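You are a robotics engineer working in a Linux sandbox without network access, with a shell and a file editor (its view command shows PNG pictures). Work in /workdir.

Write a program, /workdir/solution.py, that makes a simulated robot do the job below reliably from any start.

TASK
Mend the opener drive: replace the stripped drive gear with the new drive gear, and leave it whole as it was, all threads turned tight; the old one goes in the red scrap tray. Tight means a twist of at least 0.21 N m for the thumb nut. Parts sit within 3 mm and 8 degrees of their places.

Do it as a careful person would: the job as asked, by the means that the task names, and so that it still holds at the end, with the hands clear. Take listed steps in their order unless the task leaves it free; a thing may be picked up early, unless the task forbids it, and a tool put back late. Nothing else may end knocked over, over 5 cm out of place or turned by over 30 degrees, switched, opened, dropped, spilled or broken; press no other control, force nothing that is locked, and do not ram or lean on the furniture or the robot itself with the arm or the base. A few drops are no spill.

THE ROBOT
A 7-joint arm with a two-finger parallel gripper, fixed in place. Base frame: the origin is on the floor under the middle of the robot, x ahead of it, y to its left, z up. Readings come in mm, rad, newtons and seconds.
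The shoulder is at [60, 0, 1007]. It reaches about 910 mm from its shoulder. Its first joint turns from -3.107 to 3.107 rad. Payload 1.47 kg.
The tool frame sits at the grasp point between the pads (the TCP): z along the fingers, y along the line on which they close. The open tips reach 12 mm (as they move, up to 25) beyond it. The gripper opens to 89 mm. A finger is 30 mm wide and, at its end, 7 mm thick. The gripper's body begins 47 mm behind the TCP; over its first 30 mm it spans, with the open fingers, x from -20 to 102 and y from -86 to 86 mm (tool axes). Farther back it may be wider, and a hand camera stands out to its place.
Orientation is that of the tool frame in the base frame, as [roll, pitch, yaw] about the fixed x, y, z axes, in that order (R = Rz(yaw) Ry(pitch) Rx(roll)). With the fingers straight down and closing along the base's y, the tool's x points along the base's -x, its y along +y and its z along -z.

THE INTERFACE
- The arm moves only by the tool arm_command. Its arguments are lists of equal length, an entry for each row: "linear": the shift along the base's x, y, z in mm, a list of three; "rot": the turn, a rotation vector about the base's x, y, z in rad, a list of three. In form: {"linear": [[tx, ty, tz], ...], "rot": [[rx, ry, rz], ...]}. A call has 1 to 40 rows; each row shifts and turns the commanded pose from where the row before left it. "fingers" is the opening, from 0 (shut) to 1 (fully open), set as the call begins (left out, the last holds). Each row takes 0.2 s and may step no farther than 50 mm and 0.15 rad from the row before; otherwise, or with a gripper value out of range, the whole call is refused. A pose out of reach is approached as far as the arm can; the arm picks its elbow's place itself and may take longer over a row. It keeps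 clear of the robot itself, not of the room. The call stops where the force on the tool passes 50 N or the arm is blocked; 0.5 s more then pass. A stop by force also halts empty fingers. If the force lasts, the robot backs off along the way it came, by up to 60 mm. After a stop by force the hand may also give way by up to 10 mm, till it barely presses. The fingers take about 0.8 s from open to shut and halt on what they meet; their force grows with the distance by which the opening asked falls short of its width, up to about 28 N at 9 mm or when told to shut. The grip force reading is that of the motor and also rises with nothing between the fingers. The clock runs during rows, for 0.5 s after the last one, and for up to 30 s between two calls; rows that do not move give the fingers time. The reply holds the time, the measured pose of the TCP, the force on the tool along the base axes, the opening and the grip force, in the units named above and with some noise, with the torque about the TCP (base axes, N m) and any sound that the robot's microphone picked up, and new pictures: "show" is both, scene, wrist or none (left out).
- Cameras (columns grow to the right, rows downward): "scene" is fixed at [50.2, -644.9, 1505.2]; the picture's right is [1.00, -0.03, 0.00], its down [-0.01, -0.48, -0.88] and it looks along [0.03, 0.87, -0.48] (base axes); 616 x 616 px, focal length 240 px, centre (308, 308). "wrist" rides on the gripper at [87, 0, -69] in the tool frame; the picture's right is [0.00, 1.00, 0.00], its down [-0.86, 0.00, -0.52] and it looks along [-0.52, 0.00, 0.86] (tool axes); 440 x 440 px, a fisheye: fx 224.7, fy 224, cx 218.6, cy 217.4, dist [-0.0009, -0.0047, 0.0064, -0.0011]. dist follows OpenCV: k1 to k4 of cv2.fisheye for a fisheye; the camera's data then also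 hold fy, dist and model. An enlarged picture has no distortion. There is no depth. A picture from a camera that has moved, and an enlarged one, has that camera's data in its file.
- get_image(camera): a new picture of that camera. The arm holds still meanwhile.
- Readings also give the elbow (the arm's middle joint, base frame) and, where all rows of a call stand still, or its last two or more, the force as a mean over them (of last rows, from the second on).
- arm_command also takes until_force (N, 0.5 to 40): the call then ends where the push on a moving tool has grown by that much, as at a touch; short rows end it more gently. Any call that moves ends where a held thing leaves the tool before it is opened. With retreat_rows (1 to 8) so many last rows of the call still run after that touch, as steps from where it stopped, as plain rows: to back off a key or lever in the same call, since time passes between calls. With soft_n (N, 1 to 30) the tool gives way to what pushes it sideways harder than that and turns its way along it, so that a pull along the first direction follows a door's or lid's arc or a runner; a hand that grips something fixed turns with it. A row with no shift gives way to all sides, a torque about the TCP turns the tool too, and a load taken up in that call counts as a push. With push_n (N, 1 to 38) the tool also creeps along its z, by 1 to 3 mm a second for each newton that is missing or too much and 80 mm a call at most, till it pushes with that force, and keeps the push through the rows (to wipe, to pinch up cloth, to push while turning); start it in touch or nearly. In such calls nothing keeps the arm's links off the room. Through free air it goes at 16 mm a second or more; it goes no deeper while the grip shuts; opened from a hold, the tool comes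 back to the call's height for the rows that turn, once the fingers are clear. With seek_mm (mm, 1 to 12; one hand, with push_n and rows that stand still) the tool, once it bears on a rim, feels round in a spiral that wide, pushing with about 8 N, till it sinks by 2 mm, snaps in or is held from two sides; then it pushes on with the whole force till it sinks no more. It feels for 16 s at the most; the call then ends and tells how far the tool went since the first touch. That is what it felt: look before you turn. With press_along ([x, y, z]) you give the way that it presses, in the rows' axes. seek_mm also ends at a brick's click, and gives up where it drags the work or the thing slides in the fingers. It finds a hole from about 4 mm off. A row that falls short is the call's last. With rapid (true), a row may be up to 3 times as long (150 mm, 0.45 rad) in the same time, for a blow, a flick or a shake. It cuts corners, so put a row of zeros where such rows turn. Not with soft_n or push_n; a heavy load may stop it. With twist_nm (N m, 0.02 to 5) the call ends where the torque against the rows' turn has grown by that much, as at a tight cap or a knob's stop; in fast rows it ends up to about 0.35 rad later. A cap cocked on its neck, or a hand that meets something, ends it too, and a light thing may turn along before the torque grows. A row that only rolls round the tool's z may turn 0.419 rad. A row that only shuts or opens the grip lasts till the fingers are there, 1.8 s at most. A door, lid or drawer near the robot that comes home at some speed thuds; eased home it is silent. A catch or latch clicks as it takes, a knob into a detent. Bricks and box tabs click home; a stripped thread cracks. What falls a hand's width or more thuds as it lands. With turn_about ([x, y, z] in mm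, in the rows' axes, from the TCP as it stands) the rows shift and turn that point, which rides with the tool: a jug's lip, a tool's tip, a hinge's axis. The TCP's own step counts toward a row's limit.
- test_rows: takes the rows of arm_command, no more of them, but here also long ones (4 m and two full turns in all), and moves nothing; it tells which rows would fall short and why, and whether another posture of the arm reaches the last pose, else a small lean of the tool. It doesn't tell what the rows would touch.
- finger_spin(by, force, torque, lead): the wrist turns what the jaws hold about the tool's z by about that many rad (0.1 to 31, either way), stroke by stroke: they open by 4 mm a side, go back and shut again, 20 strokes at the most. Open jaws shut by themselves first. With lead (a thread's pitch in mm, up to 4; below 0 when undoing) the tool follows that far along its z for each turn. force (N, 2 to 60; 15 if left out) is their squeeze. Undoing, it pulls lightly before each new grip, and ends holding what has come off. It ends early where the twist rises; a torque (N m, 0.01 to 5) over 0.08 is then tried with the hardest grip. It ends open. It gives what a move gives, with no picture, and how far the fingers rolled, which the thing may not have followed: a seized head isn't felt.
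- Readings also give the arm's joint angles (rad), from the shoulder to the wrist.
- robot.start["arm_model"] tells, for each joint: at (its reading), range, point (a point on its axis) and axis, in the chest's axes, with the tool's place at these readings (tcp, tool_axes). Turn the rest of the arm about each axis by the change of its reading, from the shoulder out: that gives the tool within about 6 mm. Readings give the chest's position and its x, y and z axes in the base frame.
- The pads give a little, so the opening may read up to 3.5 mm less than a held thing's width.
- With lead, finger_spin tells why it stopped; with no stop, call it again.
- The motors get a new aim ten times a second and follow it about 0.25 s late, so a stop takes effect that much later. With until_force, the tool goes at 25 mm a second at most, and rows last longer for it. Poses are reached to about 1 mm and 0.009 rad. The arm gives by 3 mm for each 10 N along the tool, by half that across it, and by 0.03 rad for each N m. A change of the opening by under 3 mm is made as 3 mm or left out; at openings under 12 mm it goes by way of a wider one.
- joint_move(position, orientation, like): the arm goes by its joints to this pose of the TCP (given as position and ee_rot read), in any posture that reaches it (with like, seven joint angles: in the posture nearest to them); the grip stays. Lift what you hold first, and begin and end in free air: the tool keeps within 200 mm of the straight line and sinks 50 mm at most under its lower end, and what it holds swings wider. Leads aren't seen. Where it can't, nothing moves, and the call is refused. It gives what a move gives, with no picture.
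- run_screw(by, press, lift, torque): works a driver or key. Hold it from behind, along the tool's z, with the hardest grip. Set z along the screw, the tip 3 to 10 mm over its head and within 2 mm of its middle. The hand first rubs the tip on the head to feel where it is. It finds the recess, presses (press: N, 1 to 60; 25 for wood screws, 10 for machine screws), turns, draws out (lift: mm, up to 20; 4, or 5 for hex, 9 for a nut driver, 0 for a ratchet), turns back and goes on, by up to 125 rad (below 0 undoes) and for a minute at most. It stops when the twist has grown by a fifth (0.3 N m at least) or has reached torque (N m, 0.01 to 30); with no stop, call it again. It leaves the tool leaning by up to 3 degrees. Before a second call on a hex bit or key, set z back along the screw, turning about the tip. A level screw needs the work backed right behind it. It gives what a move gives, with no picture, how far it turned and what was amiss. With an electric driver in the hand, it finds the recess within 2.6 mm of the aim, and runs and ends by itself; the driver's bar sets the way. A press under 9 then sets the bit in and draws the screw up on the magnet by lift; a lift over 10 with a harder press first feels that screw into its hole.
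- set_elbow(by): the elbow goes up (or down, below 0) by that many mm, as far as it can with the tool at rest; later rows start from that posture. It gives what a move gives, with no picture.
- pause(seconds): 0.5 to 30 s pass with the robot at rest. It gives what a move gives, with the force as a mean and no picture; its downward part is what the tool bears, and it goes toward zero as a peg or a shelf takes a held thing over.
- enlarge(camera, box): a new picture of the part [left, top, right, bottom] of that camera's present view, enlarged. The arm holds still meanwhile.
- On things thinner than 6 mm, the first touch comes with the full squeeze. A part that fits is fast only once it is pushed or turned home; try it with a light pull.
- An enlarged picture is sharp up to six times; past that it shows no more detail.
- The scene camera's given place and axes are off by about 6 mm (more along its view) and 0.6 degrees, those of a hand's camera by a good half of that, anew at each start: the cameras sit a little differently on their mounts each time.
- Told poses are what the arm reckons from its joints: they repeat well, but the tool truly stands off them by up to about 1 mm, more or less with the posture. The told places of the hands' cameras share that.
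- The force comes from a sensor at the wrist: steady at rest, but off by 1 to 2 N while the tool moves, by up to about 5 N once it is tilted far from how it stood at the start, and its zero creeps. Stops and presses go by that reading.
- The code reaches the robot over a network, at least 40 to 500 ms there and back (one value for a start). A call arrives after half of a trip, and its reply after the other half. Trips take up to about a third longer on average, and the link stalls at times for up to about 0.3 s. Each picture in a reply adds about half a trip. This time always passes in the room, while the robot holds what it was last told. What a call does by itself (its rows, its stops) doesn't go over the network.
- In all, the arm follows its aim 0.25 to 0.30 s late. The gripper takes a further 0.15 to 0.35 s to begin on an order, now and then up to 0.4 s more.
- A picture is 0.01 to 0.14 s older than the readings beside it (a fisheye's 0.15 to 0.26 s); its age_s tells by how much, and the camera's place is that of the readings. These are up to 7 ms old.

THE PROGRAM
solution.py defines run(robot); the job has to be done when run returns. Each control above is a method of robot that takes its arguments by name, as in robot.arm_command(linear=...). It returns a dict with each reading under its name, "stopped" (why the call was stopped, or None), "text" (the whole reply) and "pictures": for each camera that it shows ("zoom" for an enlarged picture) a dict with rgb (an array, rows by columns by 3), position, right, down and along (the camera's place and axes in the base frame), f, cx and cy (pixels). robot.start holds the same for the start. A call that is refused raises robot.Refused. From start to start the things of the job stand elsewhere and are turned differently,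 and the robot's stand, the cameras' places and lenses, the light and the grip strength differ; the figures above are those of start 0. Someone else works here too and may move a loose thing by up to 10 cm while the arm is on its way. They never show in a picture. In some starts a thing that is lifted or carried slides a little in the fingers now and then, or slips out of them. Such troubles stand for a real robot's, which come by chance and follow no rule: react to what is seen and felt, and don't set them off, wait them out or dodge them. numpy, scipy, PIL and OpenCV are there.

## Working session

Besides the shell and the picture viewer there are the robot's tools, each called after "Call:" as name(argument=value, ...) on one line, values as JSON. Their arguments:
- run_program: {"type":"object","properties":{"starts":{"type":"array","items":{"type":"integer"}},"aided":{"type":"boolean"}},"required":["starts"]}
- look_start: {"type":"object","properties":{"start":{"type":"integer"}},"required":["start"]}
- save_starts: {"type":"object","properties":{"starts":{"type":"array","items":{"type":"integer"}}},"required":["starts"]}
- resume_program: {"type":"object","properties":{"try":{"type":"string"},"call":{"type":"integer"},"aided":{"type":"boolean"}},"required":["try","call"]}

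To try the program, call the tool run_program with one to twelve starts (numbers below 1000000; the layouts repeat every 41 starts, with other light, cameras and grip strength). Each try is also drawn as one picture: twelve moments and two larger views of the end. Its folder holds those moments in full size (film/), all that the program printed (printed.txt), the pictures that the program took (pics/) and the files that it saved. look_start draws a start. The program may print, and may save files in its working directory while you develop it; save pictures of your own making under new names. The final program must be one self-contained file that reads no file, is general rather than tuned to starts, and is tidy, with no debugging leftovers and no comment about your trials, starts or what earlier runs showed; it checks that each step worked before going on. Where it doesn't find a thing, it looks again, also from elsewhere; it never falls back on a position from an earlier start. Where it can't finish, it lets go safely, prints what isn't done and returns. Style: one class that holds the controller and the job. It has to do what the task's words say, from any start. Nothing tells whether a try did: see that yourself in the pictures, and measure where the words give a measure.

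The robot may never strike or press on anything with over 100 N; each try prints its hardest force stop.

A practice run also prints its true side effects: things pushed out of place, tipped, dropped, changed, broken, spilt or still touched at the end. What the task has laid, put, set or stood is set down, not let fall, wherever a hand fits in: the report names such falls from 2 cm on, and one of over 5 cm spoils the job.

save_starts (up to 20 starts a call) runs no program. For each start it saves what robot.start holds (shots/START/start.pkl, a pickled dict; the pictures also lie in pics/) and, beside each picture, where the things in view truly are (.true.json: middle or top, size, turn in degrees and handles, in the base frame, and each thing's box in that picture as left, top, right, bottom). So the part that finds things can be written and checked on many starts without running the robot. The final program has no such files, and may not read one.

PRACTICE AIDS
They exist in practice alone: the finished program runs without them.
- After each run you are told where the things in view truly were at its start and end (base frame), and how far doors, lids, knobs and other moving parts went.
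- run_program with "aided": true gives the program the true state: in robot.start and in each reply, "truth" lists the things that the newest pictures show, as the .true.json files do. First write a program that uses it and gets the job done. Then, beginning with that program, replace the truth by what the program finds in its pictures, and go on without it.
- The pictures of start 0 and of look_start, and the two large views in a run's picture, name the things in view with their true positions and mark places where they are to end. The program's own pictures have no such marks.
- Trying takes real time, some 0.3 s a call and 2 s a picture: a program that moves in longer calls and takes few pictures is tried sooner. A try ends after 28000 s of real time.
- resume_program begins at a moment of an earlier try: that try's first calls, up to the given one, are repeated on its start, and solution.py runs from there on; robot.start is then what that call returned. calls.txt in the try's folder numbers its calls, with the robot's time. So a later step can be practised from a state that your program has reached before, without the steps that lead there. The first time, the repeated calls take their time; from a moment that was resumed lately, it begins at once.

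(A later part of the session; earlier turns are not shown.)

```bash
cd /workdir; sed -n 1,420p main.py
```

```text
"""Mends the opener drive: takes the stack off the shaft, puts the stripped gear in the scrap tray,
builds the stack up again on the new gear and turns the thumb nut tight.

Lengths are in mm, angles in rad, forces in N and twists in N m. The drive's frame has its origin on
the bench under the shaft, u along the bracket and v away from the robot. The tool's heading is the
bearing in which its camera looks. A thing's foot is the middle of its underside.
"""
from types import SimpleNamespace as Record

import cv2
import numpy as np
from scipy.spatial.transform import Rotation

X, Y, Z = np.eye(3)
TAU = 2 * np.pi

# The arm and the gripper.
SHOULDER = np.array([60.0, 0.0, 1007.0])
ARM_LENGTH, HAND_LENGTH, WRIST_OFFSET = 643.0, 247.0, 76.0
FULL_OPENING = 89.0
FINGER_PLAY = 12.0      # how much wider than a part the jaws open
WRIST_SWING = 2.0       # how far the last joint is turned to either side in a stroke
FINGERS_DOWN = np.diag([-1.0, 1.0, -1.0])
TURNING_PITCH = 0.25    # the pitch at which a part is taken that has to be turned over

# The drive; heights count from the bench.
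BENCH_HEIGHT = 740.0    # for the first look only; it is measured afterwards
BRACKET_TOP, SHAFT_TIP, CLEAR_HEIGHT, SURVEY_HEIGHT = 95.5, 122.8, 136.0, 265.0
TRAY_FLOOR = 4.0
THREAD_PITCH, THREAD_LENGTH = 1.5, 9.4
TWIST_AIM, TWIST_ENOUGH = 0.30, 0.24

GOOD_FIT = 0.55         # the share of a thing's edges that has to show where they belong
GLARE = np.log(200)     # the lightness from which a colour may be washed out


# ---------------------------------------------------------------- geometry

def altered(record, **changes):
    return Record(**{**vars(record), **changes})


def wrap(angle, period=TAU):
    return (angle + period / 2) % period - period / 2


def turned(vector):
    """The rotation matrix of a rotation vector (or of many)."""
    return Rotation.from_rotvec(vector).as_matrix()


def turn_between(start, end):
    return Rotation.from_matrix(end @ start.T).as_rotvec()


def level(bearing):
    """The level unit vector at a bearing (or at many)."""
    return np.stack([np.cos(bearing), np.sin(bearing), np.zeros_like(bearing)], -1)


def bearing_of(vector):
    return np.arctan2(vector[1], vector[0])


def tilt_of(axes):
    return np.arccos(np.clip(axes[2, 2], -1, 1))


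def upturned(shape, place):
    """The same pose, told from the part's other end."""
    return altered(place, foot=place.foot + place.axes[:, 2] * shape.height, axes=place.axes * [1, -1, -1])


def lowest(shape, place):
    """The height of a part's lowest point."""
    return min(placed(np.vstack([shape.body, shape.body * [1, 1, 0]]), place.foot, place.axes)[:, 2])


def overturned(shape, place):
    """Whether a round part leans too far to be gripped as it is when it stands."""
    return shape.waist is not None and tilt_of(place.axes) > 0.45


def grip_width(shape, place):
    return 2 * shape.radius if overturned(shape, place) else shape.width


def averted(shape, place, eye):
    """Whether it is a part's underside that faces the eye."""
    return place.axes[:, 2] @ (eye - place.foot) < shape.height / 2


def span(half, step):
    return np.arange(-half, half + step / 2, step)


def grid(*axes):
    return np.stack(np.meshgrid(*axes, indexing='ij'), -1).reshape(-1, len(axes))


def tool_axes(heading, pitch=0.0, roll=0.0):
    """The tool pointing down; pitch leans the fingers toward the heading."""
    return Rotation.from_euler('ZYX', [heading, -pitch, roll]).as_matrix() @ FINGERS_DOWN


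def tip_reach(opening):
    """How far the finger tips stand out beyond the TCP at an opening."""
    return np.interp(opening, [0, 18, 30, 44, 60, 76, 89], [24.1, 25.2, 24.7, 23.4, 21.1, 16.9, 12.4])


def in_reach(tcp, tool):
    """Whether the arm reaches this pose (or these places of the TCP)."""
    arm = tcp - HAND_LENGTH * tool[:, 2] - SHOULDER
    along = arm @ tool[:, 2]
    return np.hypot(np.sqrt((arm ** 2).sum(-1) - along ** 2) - WRIST_OFFSET, along) < ARM_LENGTH


def wrist_angle(tcp, heading):
    """About where the last joint stands at this place (or these places) and heading."""
    return wrap(np.arctan2(tcp[..., 1] - SHOULDER[1], tcp[..., 0] - SHOULDER[0]) - heading - TAU / 2)


def hand_clearance(tcps, tool, opening, obstacles):
    """For each place of the TCP, how far the gripper and its camera stay from the obstacles' points."""
    x, y, z = np.moveaxis((obstacles - tcps[:, None]) @ tool, -1, 0)
    y, jaw, tip = np.abs(y), opening / 2, tip_reach(opening)
    blocks = [(-15, 15, jaw - FINGER_PLAY / 2, jaw + 7, tip), (-15, 15, jaw, jaw + 14, tip - 10),
              (-16, 16, jaw, jaw + 30, -12), (-20, 20, jaw, jaw + 42, -30), (-35, 102, -80, 80, -47)]
    return np.min([np.max([back - x, x - front, inner - y, y - outer, z - end], 0).min(1)
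                   for back, front, inner, outer, end in blocks], 0)


# ---------------------------------------------------------------- shapes
# An outline is a row of edge points with outward normals, in its thing's frame. It shows in a colour
# channel as a step of about the given size (outside less inside), read gap mm to either side of it.
# Where a wall under it faces the camera, the edge that shows is the foot of that wall.

def outline(points, normals, channel, step, gap, wall=0.0, signed=True):
    return Record(points=points, normals=normals, channel=channel, step=step, gap=gap, wall=wall, signed=signed)


def ring(radius, z, count=12):
    return level((np.arange(count) + 0.5) * TAU / count) * radius + Z * z


def circle(radius, z, channel, step, gap, count=24, x=0.0, **more):
    return outline(ring(radius, z, count) + X * x, ring(1, 0, count), channel, step, gap, **more)


def toothed(radius, depth, teeth, z, channel, step, **more):
    angle = np.arange(4 * teeth) * TAU / (4 * teeth)
    normals = level(angle) + level(angle + TAU / 4) * (np.sin(teeth * angle) * depth * teeth / radius)[:, None]
    points = level(angle) * (radius + depth * np.cos(teeth * angle))[:, None] + Z * z
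    return outline(points, normals / np.linalg.norm(normals, axis=1, keepdims=True), channel, step, 0.45, **more)


def oblong(length, width, z, channel, step, gap, pitch, **more):
    sides = ((X, length, width), (-X, length, width), (Y, width, length), (-Y, width, length))
    points, normals = zip(*[(normal * out / 2 + np.cross(Z, normal) * s + Z * z, normal) for normal, out, along in sides
                            for s in span(pitch * ((along / 2 - 4) // pitch), pitch)])
    return outline(np.array(points), np.array(normals), channel, step, gap, **more)


def slab(length, width, z, pitch=8):
    """Points that cover a level rectangle."""
    return grid(*[np.linspace(-side / 2, side / 2, int(side / pitch) + 2) for side in (length, width)], [z])


def drive_gear(label, rim, tints):
    return Record(
        label=label, height=36, radius=34, width=28, tips=24, seat=46.5, teeth=32, period=TAU / 2, stride=2.5,
        waist=11, side=TAU / 4,
        body=np.vstack([ring(34, 22, 32), ring(22, 22, 16), ring(14, 36), [Z * 36]]), face=ring(27, 22), tints=tints,
        rough=[circle(6.75, 36, 'light', 0.3, 2.5), circle(6.75, 36, 'light', 0.3, 1.5), rim],
        exact=[circle(6.7, 36.2, 'light', 0.15, 0.6, 60), toothed(32.45, -1.67, 32, 22, 'light', -0.1)])


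# Each part: its size, the width at which it is gripped, the finger tips' height over its foot, its seat on
# the drive, the turn after which it looks the same, the step of a search for it, points on its upper side,
# points on its face with their colours (channel, value, tolerance), and outlines for finding it and for measuring it.
BRACKET_ARMS = grid((-40, -30, 30, 40), (-9, 9), [0])
SHAPES = {
    'nut': Record(
        label='thumb nut', height=12, radius=15, width=30, tips=2, seat=112.5, teeth=24, period=TAU / 24, stride=2,
        waist=6, side=TAU / 4,
        body=np.vstack([ring(15, 12, 16), [Z * 12]]), face=ring(10, 12), tints=[('warm', -0.03, 0.17)],
        rough=[circle(5.8, 12, 'light', 0.25, 2), circle(14.7, 11.5, 'light', 0.08, 2, signed=False)],
        exact=[circle(5.45, 11.1, 'light', 0.15, 0.6, 30), toothed(14.3, 0.3, 24, 11.3, 'light', -0.1, wall=1.55),
               circle(12.95, 12, 'light', -0.1, 0.3, 60)]),
    'limit': Record(
        label='limit gear', height=16, radius=16, width=32, tips=2.5, seat=96.5, teeth=16, period=TAU / 16, stride=2,
        waist=8, side=TAU / 4,
        body=np.vstack([ring(16, 16, 16), [Z * 16]]), face=ring(10, 16), tints=[('warm', -0.03, 0.17)],
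        rough=[circle(7, 16, 'light', 0.1, 2.5), circle(14.8, 16, 'light', 0.4, 3, wall=16)],
        exact=[circle(6.72, 15.6, 'light', 0.08, 0.6, 60), toothed(14.4, 1.23, 16, 15.6, 'light', 0.1, signed=False)]),
    'bracket': Record(
        label='shaft bracket', height=10, radius=65, width=36, tips=1.5, seat=85.5, teeth=0, period=TAU / 2, stride=4,
        waist=None, side=TAU / 4,
        body=slab(126, 36, 10), face=BRACKET_ARMS + Z * 10, tints=[('warm', -0.45, 0.28)],
        rough=[oblong(126, 36, 10, 'warm', 0.2, 6, 9, wall=10), oblong(126, 36, 10, 'warm', 0.2, 3, 9, wall=10)],
        exact=[oblong(126, 36, 10, 'warm', 0.1, 0.8, 2, wall=10), circle(11.75, 10, 'light', 0.1, 0.6, 40, signed=False),
               circle(4.25, 10, 'light', 0.1, 0.6, x=-50, signed=False), circle(4.25, 10, 'light', 0.1, 0.6, x=50, signed=False)]),
    'bush': Record(
        label='bronze bushing', height=14, radius=14, width=22, tips=4.3, seat=82.5, teeth=0, period=TAU / 16, stride=1.5,
        waist=1.5, side=1.83,
        body=np.vstack([ring(14, 3, 16), ring(11, 14)]),
        face=ring(8.4, 14), tints=[('warm', 0.55, 0.27), ('red', 0.2, 0.17)],
        rough=[circle(6.75, 14, 'light', 0.2, 1.6), circle(10.3, 14, 'light', 0.1, 1.6, signed=False)],
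        exact=[circle(6.75, 14, 'light', 0.15, 0.6, 60), circle(9.9, 14, 'light', -0.1, 0.5, 60),
               circle(14, 2.5, 'warm', -0.1, 0.6, 40, wall=2)]),
    'old': drive_gear('stripped drive gear', circle(32, 22, 'red', 0.06, 4.5, signed=False),
                      [('warm', 0.36, 0.22), ('red', 0.1, 0.13)]),
    'new': drive_gear('new drive gear', circle(32, 22, 'light', -0.1, 4.5), [('warm', 0.0, 0.17)]),
    'tray': Record(
        label='scrap tray', height=30, radius=90, teeth=0, period=TAU / 4, stride=5,
        body=np.vstack([oblong(side, side, 30, None, 0, 0, 6).points for side in (130, 122)] + [slab(110, 110, TRAY_FLOOR, 14)]),
        face=ring(52, TRAY_FLOOR), tints=[('red', 0.55, 0.3)],
        rough=[oblong(130, 130, 30, 'red', -0.2, 9, 14, wall=30), oblong(130, 130, 30, 'red', -0.2, 5, 14, wall=30)]),
}
# The parts whose underside looks otherwise than their top, each as if it stood on its head.
UNDERSIDES = {
    'bush': altered(SHAPES['bush'], face=ring(10.5, 14),
                    rough=[circle(6.75, 14, 'light', 0.2, 1.6), circle(14, 14, 'warm', -0.2, 2, wall=3)],
                    exact=[circle(6.75, 14, 'light', 0.15, 0.6, 60), circle(14, 13.5, 'warm', -0.1, 0.6, 60, wall=2)]),
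}
STACK = ('nut', 'limit', 'bracket', 'bush', 'old')
DRIVE = Record(
    height=BRACKET_TOP, radius=100, period=TAU / 2, stride=4, face=BRACKET_ARMS + Z * BRACKET_TOP, tints=[('warm', -0.45, 0.28)],
    body=np.vstack([slab(160, 120, 18, 10), slab(126, 92, 40, 12), ring(6, SHAFT_TIP, 6)]
                   + [ring(7, 85, 6) + X * u for u in (-50, 50)] + [[[u, 0, 102]] for u in (-50, 50)]),
    rough=[oblong(126, 36, BRACKET_TOP, 'warm', 0.2, 6, 9, wall=10), oblong(160, 120, 18, 'warm', -0.15, 8, 14, wall=18)],
    exact=[oblong(125.9, 35.9, BRACKET_TOP, 'warm', 0.1, 0.8, 2, wall=10), circle(4.1, SHAFT_TIP, 'light', -0.25, 0.6, 72)])


# ---------------------------------------------------------------- pictures

def project(view, points):
    """The pixels at which points of the base frame show."""
    x, y, z = np.moveaxis((points - view.eye) @ view.axes, -1, 0)
    lens = view.lens
    if lens.get('model') == 'fisheye':
        r = np.hypot(x, y) + 1e-9
        t = np.arctan2(r, z)
        scale = t * np.polyval([*lens['dist'][::-1], 1], t * t) / r
    else:
        scale = 1 / np.maximum(z, 1e-3)
    return np.stack([lens['cx'] + lens['f'] * scale * x, lens['cy'] + lens.get('fy', lens['f']) * scale * y], -1)


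def remount(view, mount):
    """Corrects the told place of a camera by a shift and a turn in the tool's axes."""
    lens = view.lens
    view.eye = lens['position'] + view.tool @ mount[:3]
    view.axes = turned(view.tool @ mount[3:]) @ np.array([lens['right'], lens['down'], lens['along']]).T
    return view


def make_view(picture, tcp, tool, mount, opening=None):
    """A picture as three channels whose steps hardly depend on the light. Given the opening, the gripper
    is blanked out."""
    view = remount(Record(lens=picture, tcp=tcp, tool=tool), mount)
    rgb = cv2.GaussianBlur(picture['rgb'].astype(np.float32), (0, 0), 0.8)
    if opening is not None:
        mask = np.zeros(rgb.shape[:2], np.uint8)
        jaw, tip = opening / 2 + 1, tip_reach(opening)
        finger = [(jaw, tip), (jaw + 9, tip), (jaw + 22, -10), (72, -36), (jaw, -47)]
        solids = [np.array([(x, side * y, z) for x in (-15, 16) for y, z in finger]) for side in (-1, 1)]
        for corners in solids + [grid((-25, 35), (y, y + 25), (-44, -75)) for y in range(-100, 100, 25)]:
            cv2.fillConvexPoly(mask, cv2.convexHull(project(view, corners @ tool.T + tcp).astype(np.int32)), 1)
        if picture.get('model') == 'fisheye':
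            rows, columns = np.indices(mask.shape)
            mask[np.hypot(columns - picture['cx'], rows - picture['cy']) > 1.05 * picture['f']] = 1
        rgb[mask > 0] = np.nan
    r, g, b = np.moveaxis(rgb, -1, 0)
    view.channels = {'light': np.log((r + g + b) / 3 + 15), 'warm': (r - b) / (r + b + 20), 'red': (r - g) / (r + g + 20)}
    return view


def read(view, channel, pixels):
    """The channel's values at these pixels; NaN where the picture shows nothing."""
    flat = pixels.reshape(-1, 2).astype(np.float32)
    rows = np.resize(flat, (len(flat) // 1024 + 1, 1024, 2))
    values = cv2.remap(view.channels[channel], rows, None, cv2.INTER_LINEAR, borderValue=np.nan)
    return values.ravel()[:len(flat)].reshape(pixels.shape[:-1])


def placed(points, foot, axes):
    """A thing's points in the base frame, for one pose or many."""
    return points @ np.swapaxes(axes, -1, -2) + foot[..., None, :]


def placed_outline(view, line, foot, axes):
    points, normals = placed(line.points, foot, axes), line.normals @ np.swapaxes(axes, -1, -2)
    if line.wall:
        facing = ((view.eye - points) * normals).sum(-1, keepdims=True) > 0
        points = points - facing * line.wall * axes[..., None, :, 2]
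    return points, normals


def seen_mean(values):
    """The mean over the last axis; it counts for less where under half of the values are seen."""
    return np.nansum(values, -1) / np.maximum(np.isfinite(values).sum(-1), values.shape[-1] / 2)


def tint_match(view, points, channel, value, tolerance):
    """How well the colour at each point matches, from 0 to 1; glare may hide any colour."""
    pixels = project(view, points)
    match = 1 / (1 + ((read(view, channel, pixels) - value) / tolerance) ** 6)
    return np.maximum(match, 0.8 * (read(view, 'light', pixels) > GLARE))


def colour_likeness(view, shape, feet, axes):
    """How well a shape's colours show at each of many poses, from 0 to 1."""
    return np.prod([seen_mean(tint_match(view, placed(shape.face, feet, axes), *tint)) for tint in shape.tints], 0)


def likeness(view, lines, feet, axes):
    """How well the outlines show at each of many poses, from 0 to 1."""
    scores = []
    for line in lines:
        points, normals = placed_outline(view, line, feet, axes)
        inner, outer = (read(view, line.channel, project(view, points + side * line.gap * normals)) for side in (-1, 1))
        rise = np.tanh((outer - inner) / line.step)
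        scores.append(seen_mean(rise if line.signed else np.abs(rise)))
    return np.prod(np.clip(scores, 0, 1), 0) ** (1 / len(lines))


def search(view, shape, centre, half):
    """The likeliest places of a shape that stands level at the centre's height, within half of it."""
    offsets = grid(span(half, shape.stride), span(half, shape.stride), [0])
    feet, large = centre + offsets[np.linalg.norm(offsets, axis=1) < 1.15 * half], shape.radius > 40
    probes = ring(np.hypot(*shape.face[0, :2]), shape.face[0, 2], 10 if large else 4)
    for tint in shape.tints:
        feet = feet[(tint_match(view, feet[:, None] + probes, *tint) > 0.17).sum(1) >= (2 if large else 3)]
    if not len(feet):
        return []
    turns = turned(np.outer(np.arange(0, shape.period, 0.1) if large else [0.0], Z))
    scores = np.hstack([[likeness(view, shape.rough, some, axes) * colour_likeness(view, shape, some, axes) for axes in turns]
                        for some in np.array_split(feet, len(feet) // 2000 + 1)])
    best, places = scores.max(0), []
    while len(places) < 4 and best.max() > 0:
        k = np.argmax(best)
        places.append(Record(score=best[k], foot=feet[k], axes=turns[np.argmax(scores[:, k])]))
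        best[np.linalg.norm(feet - feet[k], axis=1) < shape.radius] = 0
    return places


def find_edges(view, line, foot, axes, reach):
    """Looks for an outline's edge up to reach mm to both sides of it. Gives the points (in the thing's
    frame) whose edge shows, the edge's pixels, its normals in mm per pixel and how many points are in view."""
    points, normals = placed_outline(view, line, foot, axes)
    pixels = project(view, points)
    along = project(view, points + 0.1 * np.cross(axes[:, 2], normals)) - pixels
    across = along[:, ::-1] * [1, -1] / (np.linalg.norm(along, axis=1, keepdims=True) + 1e-12)
    across *= np.sign((across * (project(view, points + 0.1 * normals) - pixels)).sum(1, keepdims=True))
    size = np.linalg.norm(points - view.eye, axis=1).mean() / view.lens['f']
    half = np.ceil(max(reach / size, 1.5))
    offsets = span(half + 2, 0.5)
    profile = read(view, line.channel, pixels[:, None] + offsets[:, None] * across[:, None])
    rise = (profile[:, 6:] - profile[:, :-6]) / line.step
    visible = np.isfinite(rise).all(1)
    rise, offsets = np.nan_to_num(rise if line.signed else np.abs(rise)), offsets[3:-3]
    peaks = rise[:, 1:-1] * (rise[:, 1:-1] >= np.maximum(rise[:, :-2], rise[:, 2:]))
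    best = np.argmax(peaks * np.exp(-0.5 * (offsets[1:-1] / half) ** 2), 1) + 1
    before, peak, after = (rise[np.arange(len(best)), best + k] for k in (-1, 0, 1))
    shift = offsets[best] + 0.25 * np.clip((before - after) / np.minimum(before - 2 * peak + after, -1e-9), -2, 2)
    good = visible & (peak > 0.4) & (peak >= before) & (peak >= after)
    return Record(view=view, points=((points - foot) @ axes)[good], pixels=(pixels + shift[:, None] * across)[good],
                  across=across[good] * size, visible=visible.sum())


def misfits(found, foot, axes):
    """How far, in mm, the found edges lie from where this pose would put them."""
    return np.concatenate([((project(edges.view, placed(edges.points, foot, axes)) - edges.pixels) * edges.across).sum(1)
                           for edges in found])


def adjust(errors_of, values, guess, slack, scale):
    """Least squares that pays little heed to errors over scale and holds the values within slack of the guess."""
    for _ in range(8):
        errors = errors_of(values)
        slopes = np.stack([(errors_of(values + step) - errors) * 1e3 for step in np.diag(slack) * 1e-3])
        weighted = slopes * 4 / (1 + (errors / scale) ** 2)
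        pull = weighted @ errors + (values - guess) / slack
        values = values - slack * np.linalg.solve(weighted @ slopes.T + np.eye(len(values)), pull)
    return values


def moved(shape, place, values, hinges=np.eye(3)):
    """The pose after a shift of the part's top, a tilt about it and a turn about the part's own axis."""
    axes = turned(values[..., 3:5] @ hinges[:, :2].T) @ place.axes @ turned(values[..., 5:] * Z)
    return place.foot + values[..., :3] + (place.axes[:, 2] - axes[..., 2]) * shape.height, axes


def fit_part(view, shape, pose_of, guess, slack):
    """Fits a part's edges. pose_of(values) gives its foot and axes, the last value being its turn about its
    own axis. Gives the pose, with the share of the edges that fit it as its score."""
    def refit(values, lines, reach, centre, room):
        found = [find_edges(view, line, *pose_of(values), reach) for line in lines]
        return found, adjust(lambda trial: misfits(found, *pose_of(trial)), values, centre, room, reach / 3)

    values, reaches = np.array(guess, float), (1.2 * shape.stride, 0.6 * shape.stride, 0.8, 0.6)
    if shape.teeth:
        for reach in reaches[:3]:
            _, values = refit(values, shape.exact[:1], reach, values, 0.04 * slack)
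        foot, axes = pose_of(values)
        turns = span(0.5, 1 / 12) * TAU / shape.teeth
        values[-1] += turns[np.argmax(likeness(view, shape.exact[1:2], foot, axes @ turned(np.outer(turns, Z))))]
        reaches = (1.0, 0.7, 0.5)
    for reach in reaches:
        found, values = refit(values, shape.exact, reach, np.append(guess[:-1], values[-1]), slack)
    foot, axes = pose_of(values)
    expected = max(sum(edges.visible for edges in found), 0.4 * sum(len(line.points) for line in shape.exact))
    return Record(foot=foot, axes=axes, score=(np.abs(misfits(found, foot, axes)) < 0.3).sum() / expected)


def best_fit(view, shape, pose_of, tried, slack, lines):
    """The fit that starts from the expected pose, unless one from the likeliest of the tried ones is clearly better."""
    scores = likeness(view, lines, *pose_of(tried))
    starts = [np.zeros(6)]
```

```bash
cd /workdir; sed -n 420,830p main.py
```

```text
    starts = [np.zeros(6)]
    for _ in range(5):
        starts.append(tried[np.argmax(scores)])
        scores[(np.abs(tried - starts[-1]) < [3, 3, 3, 0.1, 0.1, 0.1]).all(1)] = 0
    fits = [fit_part(view, shape, pose_of, start, np.array(slack)) for start in starts]
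    return max(fits, key=lambda fit: fit.score + 0.06 * (fit is fits[0]))


def fit_loose(view, shape, place, bench):
    """Fits a part near a place: standing on the bench, unless another pose fits clearly better."""
    top = place.foot + place.axes[:, 2] * shape.height
    ray = (top - view.eye) / (top - view.eye)[2]
    sideways, tilts = span(3 * shape.stride, shape.stride), span(0.3, 0.15)
    tried = grid(sideways, sideways, span(16, 8), tilts, tilts, [0])
    tried[:, :3] = tried[:, :3] * [1, 1, 0] + tried[:, 2:3] * ray
    fit = best_fit(view, shape, lambda values: moved(shape, place, values, place.axes), tried,
                   [6, 6, 8, 0.2, 0.2, 0.3], shape.rough)
    top = fit.foot + fit.axes[:, 2] * shape.height
    standing = Record(foot=top + (bench + shape.height - top[2]) * ray - Z * shape.height,
                      axes=turned(Z * bearing_of(fit.axes[:, 0])))
    flat = fit_part(view, shape, lambda values: moved(shape, standing, values), np.zeros(6),
                    np.array([6, 6, 0.4, 1e-3, 1e-3, 0.3]))
    fit = flat if flat.score > fit.score - 0.12 and tilt_of(fit.axes) < 0.8 else fit
    fit.score += 0.25 * likeness(view, shape.rough, fit.foot, fit.axes) - 0.2
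    fit.score *= colour_likeness(view, shape, fit.foot, fit.axes) > 0.4
    return fit


def along_slot(view, place):
    """A drive gear's axes with x along the dark line that marks its slot; that lies between two teeth."""
    turns = np.arange(16) * TAU / 32
    line = grid(np.r_[-22:-15, 16:23], [0], [21])
    left, middle, right = (read(view, 'light', project(view, placed(line + Y * y, place.foot, place.axes @ turned(np.outer(turns, Z)))))
                           for y in (-2.5, 0, 2.5))
    return place.axes @ turned(Z * turns[np.argmax(np.nansum(np.clip(np.minimum(left, right) - middle, 0, 0.5), 1))])


class Mechanic:
    """Drives the arm, keeps track of where the parts are, and does the job.

    InterruptedError means that a part left the fingers, RuntimeError that the job can't go on."""

    def __init__(self, robot):
        self.robot, self.reply = robot, robot.start
        self.aim, self.aim_tool = self.tcp, self.tool   # the commanded pose
        self.at_rest = True
        self.mount = np.zeros(6)                        # the measured error of the hand camera's told place
        self.origin, self.bearing = np.zeros(3), 0.0    # the drive's frame
        self.places = {}                                # foot and axes of each thing that is not in the hand
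        self.mounted = set()                            # the parts that are on the shaft
        self.held, self.hold = None, None               # the part in the hand, and its pose in the tool frame
        self.taken = []                                 # points where something unknown was in the way

    # ------------------------------------------------------------ the arm

    @property
    def tcp(self):
        return np.array(self.reply['position'])

    @property
    def tool(self):
        return Rotation.from_euler('xyz', self.reply['ee_rot']).as_matrix()

    @property
    def force(self):
        return np.array(self.reply['force'])

    @property
    def wrist(self):
        return self.reply['joint angles'][6]

    @property
    def heading(self):
        return self.angles(self.tool)[0]

    def at(self, u, v, height):
        """A point of the drive's frame in the base frame."""
        return self.origin + turned(Z * self.bearing) @ [u, v, height]

    def angles(self, tool):
        """Heading, pitch and roll, the heading within the half turns to either side of the wrist's middle."""
        heading, pitch, roll = Rotation.from_matrix(tool @ FINGERS_DOWN).as_euler('ZYX')
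        middle = self.bearing - TAU / 4
        return np.array([middle + wrap(heading - middle), -pitch, roll])

    def send(self, shifts, turns, **options):
        """Runs rows and keeps track of the commanded pose. Tells whether they were stopped."""
        self.reply = self.robot.arm_command(linear=np.array(shifts).tolist(), rot=np.array(turns).tolist(), **options)
        self.at_rest = False
        stop, total = self.reply['stopped'] or '', np.sum(shifts, 0)
        if "row's line" in stop:
            self.aim = self.aim + total * ((self.tcp - self.aim) @ total) / max(total @ total, 1e-9)
        elif stop or 'out of reach' in self.reply['text']:
            self.aim, self.aim_tool = self.tcp, self.tool
        else:
            self.aim = self.aim + total
            for turn in turns:
                self.aim_tool = turned(turn) @ self.aim_tool
        if self.held and ('left the tool' in stop or self.reply['grip_width'] < self.hold.width - 8):
            raise InterruptedError
        return bool(stop)

    def glide(self, tcp, tool, step, **options):
        """Moves straight to a pose, drawing in where the way leaves the arm's reach. Tells whether it was stopped."""
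        start, end = np.append(self.aim, self.angles(self.aim_tool)), np.append(tcp, self.angles(tool))
        count = int(max(np.linalg.norm((end - start)[:3]) / step, np.linalg.norm((end - start)[3:]) / 0.13)) + 1
        points, tools = [self.aim], [self.aim_tool]
        for pose in np.linspace(start, end, count + 1)[1:]:
            point, axes = pose[:3], tool_axes(*pose[3:])
            while not in_reach(point, axes):
                point = point - level(bearing_of(point - SHOULDER))
            points.append(point)
            tools.append(axes)
        shifts, turns = np.diff(points, axis=0), [turn_between(*pair) for pair in zip(tools, tools[1:])]
        return any(self.send(shifts[k:k + 40], turns[k:k + 40], **options) for k in range(0, count, 40))

    def settle(self):
        """In free air, brings the tracked command back near the measured pose. Tells whether it had strayed."""
        shift, turn = self.aim - self.tcp, turn_between(self.tool, self.aim_tool)
        self.aim, self.aim_tool = self.tcp + np.clip(shift, -0.6, 0.6), turned(np.clip(turn, -0.006, 0.006)) @ self.tool
        return np.abs(shift).max() > 0.9 or np.abs(turn).max() > 0.009

    def go(self, tcp, tool=None, step=25, **options):
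        """Moves to a pose in free air. With until_force, tells whether it touched something on the way."""
        tool = self.aim_tool if tool is None else tool
        for _ in range(2):
            if self.glide(tcp, tool, step, **options):
                if 'until_force' not in options:
                    raise RuntimeError('the arm ran into something')
                return True
            if not self.settle():
                break
        return False

    def shift(self, by, wait=0):
        """A short move from the commanded pose, for a hand that is under load."""
        self.send([by] + [0 * Z] * wait, [0 * Z] * (wait + 1))

    def feel(self, height, force, step=2):
        """Moves up or down by that much. Tells whether it was stopped by that force."""
        return self.glide(self.aim + Z * height, self.aim_tool, step, until_force=force)

    def roll(self, angle, rise=0.0, step=0.3, wait=0, **options):
        """Turns the upright hand about its own axis, counterclockwise from above. Tells whether it was stopped."""
        count = int(abs(angle) / step) + 1
        return self.send([Z * rise / count] * count + [0 * Z] * wait,
                         [-self.aim_tool[:, 2] * angle / count] * count + [0 * Z] * wait, **options)

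    def swing(self, angle, rise=0.0, **options):
        """Turns the hand about the shaft, however it leans. Tells whether it was stopped."""
        count = int(abs(angle) / 0.14) + 1
        arms = turned(np.outer(np.linspace(0, angle, count + 1), Z)) @ (self.aim - self.origin)
        return self.send(np.diff(arms, axis=0) + Z * rise / count, [Z * angle / count] * count, **options)

    def travel_height(self):
        """The TCP's height at which the fingers and what they hold pass over the drive."""
        return self.origin[2] + CLEAR_HEIGHT + max(self.overhang(self.aim_tool) if self.held else 0, 27)

    def rise(self, step=12):
        if self.aim[2] < self.travel_height() - 2:
            self.go(np.append(self.aim[:2], self.travel_height()), step=step)

    def travel(self, tcp, tool, **options):
        """Goes up if need be, and across to the pose or to above it."""
        self.rise()
        self.go(np.append(tcp[:2], max(tcp[2], self.travel_height())), tool, 20 if self.held else 30, **options)

    def open_jaws(self, opening):
        self.held = None
        self.send([0 * Z], [0 * Z], fingers=min(opening / FULL_OPENING, 1.0))

    def close_jaws(self, width):
        """Grips. Tells whether the jaws stopped at that width; if not, they open again."""
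        self.send([0 * Z], [0 * Z], fingers=0.0)
        if -4.5 < self.reply['grip_width'] - width < 2.5:
            return True
        self.open_jaws(max(width, self.reply['grip_width']) + FINGER_PLAY)
        return False

    def pause(self, seconds=0.5):
        self.reply, self.at_rest = self.robot.pause(seconds=seconds), True

    # ------------------------------------------------------------ seeing

    def look(self, point=None, radius=0.0):
        """A picture of the hand's camera; given a point, enlarged to show that far round it."""
        if not self.at_rest:
            self.pause()
        if point is None:
            picture = self.robot.get_image(camera='wrist')['pictures']['wrist']
        else:
            start = self.robot.start
            start_tool = Rotation.from_euler('xyz', start['ee_rot']).as_matrix()
            camera = remount(Record(lens=start['pictures']['wrist'], tool=start_tool), self.mount)
            point_then = start['position'] + start_tool @ self.tool.T @ (point - self.tcp)
            size = camera.lens['rgb'].shape[0]
            half = int(np.clip(camera.lens['f'] * np.arctan(radius / np.linalg.norm(point_then - camera.eye)), size / 12 + 1, size / 3))
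            x, y = np.clip(project(camera, point_then), half, size - half).astype(int).tolist()
            picture = self.robot.enlarge(camera='wrist', box=[x - half, y - half, x + half, y + half])['pictures']['zoom']
        return make_view(picture, self.tcp, self.tool, self.mount, self.reply['grip_width'])

    def jump(self, tcp, heading):
        """Goes by the joints to a pose high over the bench, with the elbow up and the wrist unwound."""
        tool = tool_axes(heading)
        while not in_reach(tcp, tool):
            tcp = tcp - level(bearing_of(tcp - SHOULDER))
        posture = [bearing_of(tcp - SHOULDER), 0.3, 0, 1.4, 0, 1.4, wrist_angle(tcp, heading)]
        try:
            self.reply = self.robot.joint_move(position=tcp.tolist(), like=[float(angle) for angle in posture],
                                               orientation=Rotation.from_matrix(tool).as_euler('xyz').tolist())
            self.aim, self.aim_tool, self.at_rest = tcp, tool, False
            self.settle()
        except self.robot.Refused:
            self.go(tcp, tool)

    def drive_in(self, view, least):
        """Takes the drive's frame from a view; tells whether that shows it well enough."""
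        found = search(view, DRIVE, SHOULDER * [1, 1, 0] + Z * BENCH_HEIGHT, 720)
        if not found or found[0].score < least:
            return False
        square = bearing_of(found[0].foot - SHOULDER) - TAU / 4
        self.origin, self.bearing = found[0].foot, square + wrap(bearing_of(found[0].axes[:, 0]) - square, TAU / 2)
        return True

    def first_views(self):
        """The pictures of the start, then looks to all sides from high up."""
        pictures, tcp, tool = self.robot.start['pictures'], self.tcp, self.tool
        yield make_view(pictures['wrist'], tcp, tool, self.mount, self.reply['grip_width'])
        yield make_view(pictures['scene'], tcp, tool, self.mount)
        for bearing in bearing_of(tcp - SHOULDER) + np.array([0.0, -0.7, 0.7, -1.4, 1.4]):
            self.bearing = bearing - TAU / 4
            self.jump(SHOULDER + level(bearing) * 450 + Z * 120, self.bearing)
            yield self.look()

    def find_drive(self):
        """Finds the drive, makes sure of it from above, and measures it."""
        for view in self.first_views():
            if self.drive_in(view, 0.35):
                self.jump(self.at(0, -60, SURVEY_HEIGHT + 20), self.bearing)
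                if self.drive_in(self.look(), 0.45) and self.calibrate():
                    self.mounted = set(STACK)
                    self.places = {name: self.seat(name) for name in STACK}
                    return
        raise RuntimeError('the drive was not found')

    def calibrate(self):
        """Looks at the drive from all round, and fits its frame together with the error of the camera's mount."""
        views = []
        for u, v, height, turn, pitch, roll in (
                (0, -60, 265, 0, 0, 0), (0, 0, 220, 0, 0, 0), (0, 0, 162, 0, 0, 0), (-30, 0, 185, 0, 0.35, 0),
                (30, 0, 195, 0, -0.35, 0), (0, -30, 195, -1.6, 0, 0.3), (0, 0, 162, -1.6, 0, 0),
                (30, 0, 195, -1.6, 0, -0.3), (0, 0, 162, -3.14, 0, 0), (0, -40, 220, -3.14, 0, 0)):
            self.go(self.at(u, v, height), tool_axes(self.bearing + turn, pitch, roll), fingers=1.0)
            views.append(self.look(self.at(0, 0, 105), 68))

        def errors_of(trial):
            for view in views:
                remount(view, trial[:6])
            return misfits(found, trial[6:9], turned(Z * trial[9]))

        values = guess = np.r_[np.zeros(6), self.origin, self.bearing]
        slack = np.array([4, 4, 4, 0.01, 0.01, 0.01, 10, 10, 10, 0.1])
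        for reach, lines in ((9, 1), (4, 1), (1.5, 1), (1, 2), (0.7, 2)):
            found = [find_edges(remount(view, values[:6]), line, values[6:9], turned(Z * values[9]), reach)
                     for view in views for line in DRIVE.exact[:lines]]
            values = adjust(errors_of, values, guess, slack, reach / 3)
        if (np.abs(errors_of(values)) < 0.4).sum() < 0.4 * max(sum(edges.visible for edges in found), 1000):
            self.go(self.at(0, -60, SURVEY_HEIGHT), tool_axes(self.bearing))
            return False
        self.mount, self.origin, self.bearing = values[:6], values[6:9], values[9]
        return True

    def seat(self, name):
        return Record(foot=self.at(0, 0, SHAPES[name].seat), axes=turned(Z * self.bearing))

    def inspect(self, name, place):
        """Measures a loose part near where it seems to be, in an enlarged picture. None if it isn't there."""
        shape, bench = SHAPES[name], self.origin[2]
        view = self.look(place.foot + place.axes[:, 2] * shape.height * 0.6, shape.radius + 14)
        under = averted(shape, place, view.eye)
        near = upturned(shape, place) if under else place
        fit = fit_loose(view, shape, near, bench)
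        if name in UNDERSIDES:
            other = upturned(shape, fit_loose(view, UNDERSIDES[name], near, bench))
            fit = other if other.score > fit.score else fit
        elif under:
            fit = upturned(shape, fit)
        gap, ray = lowest(shape, fit) - bench, fit.foot - view.eye
        if fit.score < GOOD_FIT or gap < -8 or self.claimed(name, fit):
            return None
        if overturned(shape, fit) and gap < 8:
            fit.foot = fit.foot - gap * ray / ray[2]
        elif name in ('old', 'new'):
            fit.axes = along_slot(view, fit)
        return fit

    def claimed(self, name, place):
        """Whether another part is known to stand there."""
        return any(np.linalg.norm(place.foot - other.foot) < 9 for label, other in self.places.items() if label not in (name, 'tray'))

    def confirm(self, name, found, least):
        """Notes a thing at the first of the found places that stands a closer look. Tells whether one did."""
        for place in sorted(found, key=lambda place: -place.score)[:5]:
            if name == 'tray':
                place = place if place.score > 0.6 else None
            else:
                place = self.inspect(name, place) if place.score > least and not self.claimed(name, place) else None
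            if place is not None:
                self.note(name, place)
                return True
        return False

    def sight(self, name, centre, half, heights=(0,)):
        """Searches the bench round a point from where the hand is, and the drive at the further heights."""
        centre = np.append(centre[:2], self.origin[2])
        view = self.look(centre, half) if half < 200 else self.look()
        areas = [(centre, half)] + [(self.at(0, 0, height), 90) for height in heights[1:]]
        ends = [shapes[name] for shapes in (SHAPES, UNDERSIDES) if name in shapes]
        found = [place for shape in ends for area in areas for place in search(view, shape, *area)]
        return self.confirm(name, found, 0.4)

    def note(self, name, place):
        """Notes a thing's place, turned by its symmetry to be as near as can be to how it last stood."""
        if name in self.places:
            last = self.places[name].axes
            if name not in UNDERSIDES and last[:, 2] @ place.axes[:, 2] < -0.5:
                place = upturned(SHAPES[name], place)
            turn = bearing_of(place.axes.T @ last[:, 0])
            turn -= wrap(turn, SHAPES[name].period) * (name != 'bush')
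            place = altered(place, axes=place.axes @ turned(Z * turn))
        self.places[name] = place

    def locate(self, name, fallen=False):
        """Finds a loose thing: where it was last, or else anywhere round the drive."""
        heights = (0, 30, 65, 100) if fallen else (0,)
        if name in self.places:
            foot = self.places[name].foot
            opening = FULL_OPENING if name == 'tray' else SHAPES[name].width + FINGER_PLAY
            self.travel(np.append(foot[:2], self.origin[2] + (230 if name == 'tray' else 0)), tool_axes(self.bearing),
                        fingers=opening / FULL_OPENING)
            if self.sight(name, foot, 150 if name == 'tray' else 110, heights):
                return
        for u, v, turn in ((100, -60, -3.14), (0, -60, 0), (-140, -70, -3.14), (0, 30, -1.57), (140, 20, -3.14),
                           (-100, -130, -1.57), (180, -110, 0), (-200, 0, 0)):
            self.travel(self.at(u, v, SURVEY_HEIGHT), tool_axes(self.bearing + turn), fingers=1.0)
            if self.sight(name, self.tcp, 300, heights):
                return
        raise RuntimeError(f'the {SHAPES[name].label} was not found')

    def notice_moves(self):
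        """Takes a picture and notes the loose things that it plainly shows elsewhere. Tells whether there are any."""
        view, moves = self.look(), False
        for name, last in list(self.places.items()):
            if name not in self.mounted and name != 'old':
                found = search(view, SHAPES[name], np.append(last.foot[:2], self.origin[2]), 120)
                if not any(place.score > 0.4 and np.linalg.norm(place.foot - last.foot) < 10 for place in found):
                    moves |= self.confirm(name, found, 0.7)
        return moves

    def on_shaft(self, name):
        """Looks for a part on the shaft, at its seat or higher. Gives its place, or None."""
        shape, seat = SHAPES[name], self.seat(name)
        self.travel(self.origin, tool_axes(self.bearing), fingers=1.0)
        view = self.look(self.at(0, 0, (shape.seat + SHAFT_TIP) / 2 + 5), shape.radius + 12 + (SHAFT_TIP - shape.seat) / 4)
        tilts = span(0.1, 0.1)
        tried = grid([0], [0], np.arange(-2, SHAFT_TIP + 2 - shape.seat), tilts, tilts, [0])
        fit = best_fit(view, shape, lambda values: moved(shape, seat, values), tried, [0.4, 0.4, 5, 0.03, 0.03, 0.3], shape.rough + shape.exact[:1])
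        return fit if fit.score > 0.85 * GOOD_FIT and np.linalg.norm((fit.foot - self.origin)[:2]) < 3 else None

    def measure_hold(self):
        """Measures how the part sits between the fingers. Tells whether it could be made out."""
        shape, hold = SHAPES[self.held], self.hold
        middle = self.tcp + self.tool @ (hold.foot + hold.axes[:, 2] * shape.height / 2)
        view = self.look(middle, min(shape.radius + 13, 50))
        under = averted(shape, self.held_place(), view.eye)
        if under:
            shape, hold = UNDERSIDES.get(self.held, shape), upturned(shape, hold)

        def pose_of(values):
            foot, axes = moved(shape, hold, values)
            return view.tcp + foot @ view.tool.T, view.tool @ axes

        tried = grid(span(10, 1), [-hold.foot[1]], np.arange(-4, 11, 2), [0], span(0.42, 0.07), [0])
        slack = [8, 1, 8, 0.02, 0.3, 0.3 if shape.teeth else 0.02]
        fit = best_fit(view, shape, pose_of, tried, slack, shape.rough + shape.exact[:1])
        if fit.score > GOOD_FIT:
            hold = altered(hold, foot=view.tool.T @ (fit.foot - view.tcp), axes=view.tool.T @ fit.axes)
            self.hold = upturned(shape, hold) if under else hold
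        return fit.score > GOOD_FIT

    # ------------------------------------------------------------ planning

    def obstacles(self, without, above):
        """Points on the upper sides of all that is known to stand higher than that."""
        bodies = [placed(SHAPES[name].body, place.foot, place.axes) for name, place in self.places.items() if name != without]
        points = np.vstack(bodies + self.taken + [placed(DRIVE.body, self.origin, turned(Z * self.bearing))])
        return points[points[:, 2] > above + 1.5]

    def awkwardness(self, tcps, heading, tool, width, obstacles):
        """What speaks against each of these poses: little room, reach, the wrist's turn, a camera far to the back."""
        room = hand_clearance(tcps, tool, width + FINGER_PLAY, obstacles)
        back = (tcps + tool[:, 0] * 100 - self.origin) @ level(self.bearing + TAU / 4)
        lifted = tcps * [1, 1, 0] + Z * (self.origin[2] + CLEAR_HEIGHT + 35)
        possible = in_reach(tcps, tool) & in_reach(lifted, tool) & (np.abs(wrist_angle(tcps, heading)) < 2.25)
        return np.maximum(10 - room, 0) + 4 * np.maximum(3 - room, 0) + 0.08 * np.maximum(back - 90, 0) + 1000 * ~possible

    def grasp(self, name, place, heading, lean):
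        """The tool's pose that grips a part; one that is overturned across its waist, with the fingers' ends."""
        shape, up = SHAPES[name], place.axes[:, 2]
        reach = tip_reach(grip_width(shape, place))
        if overturned(shape, place):
```

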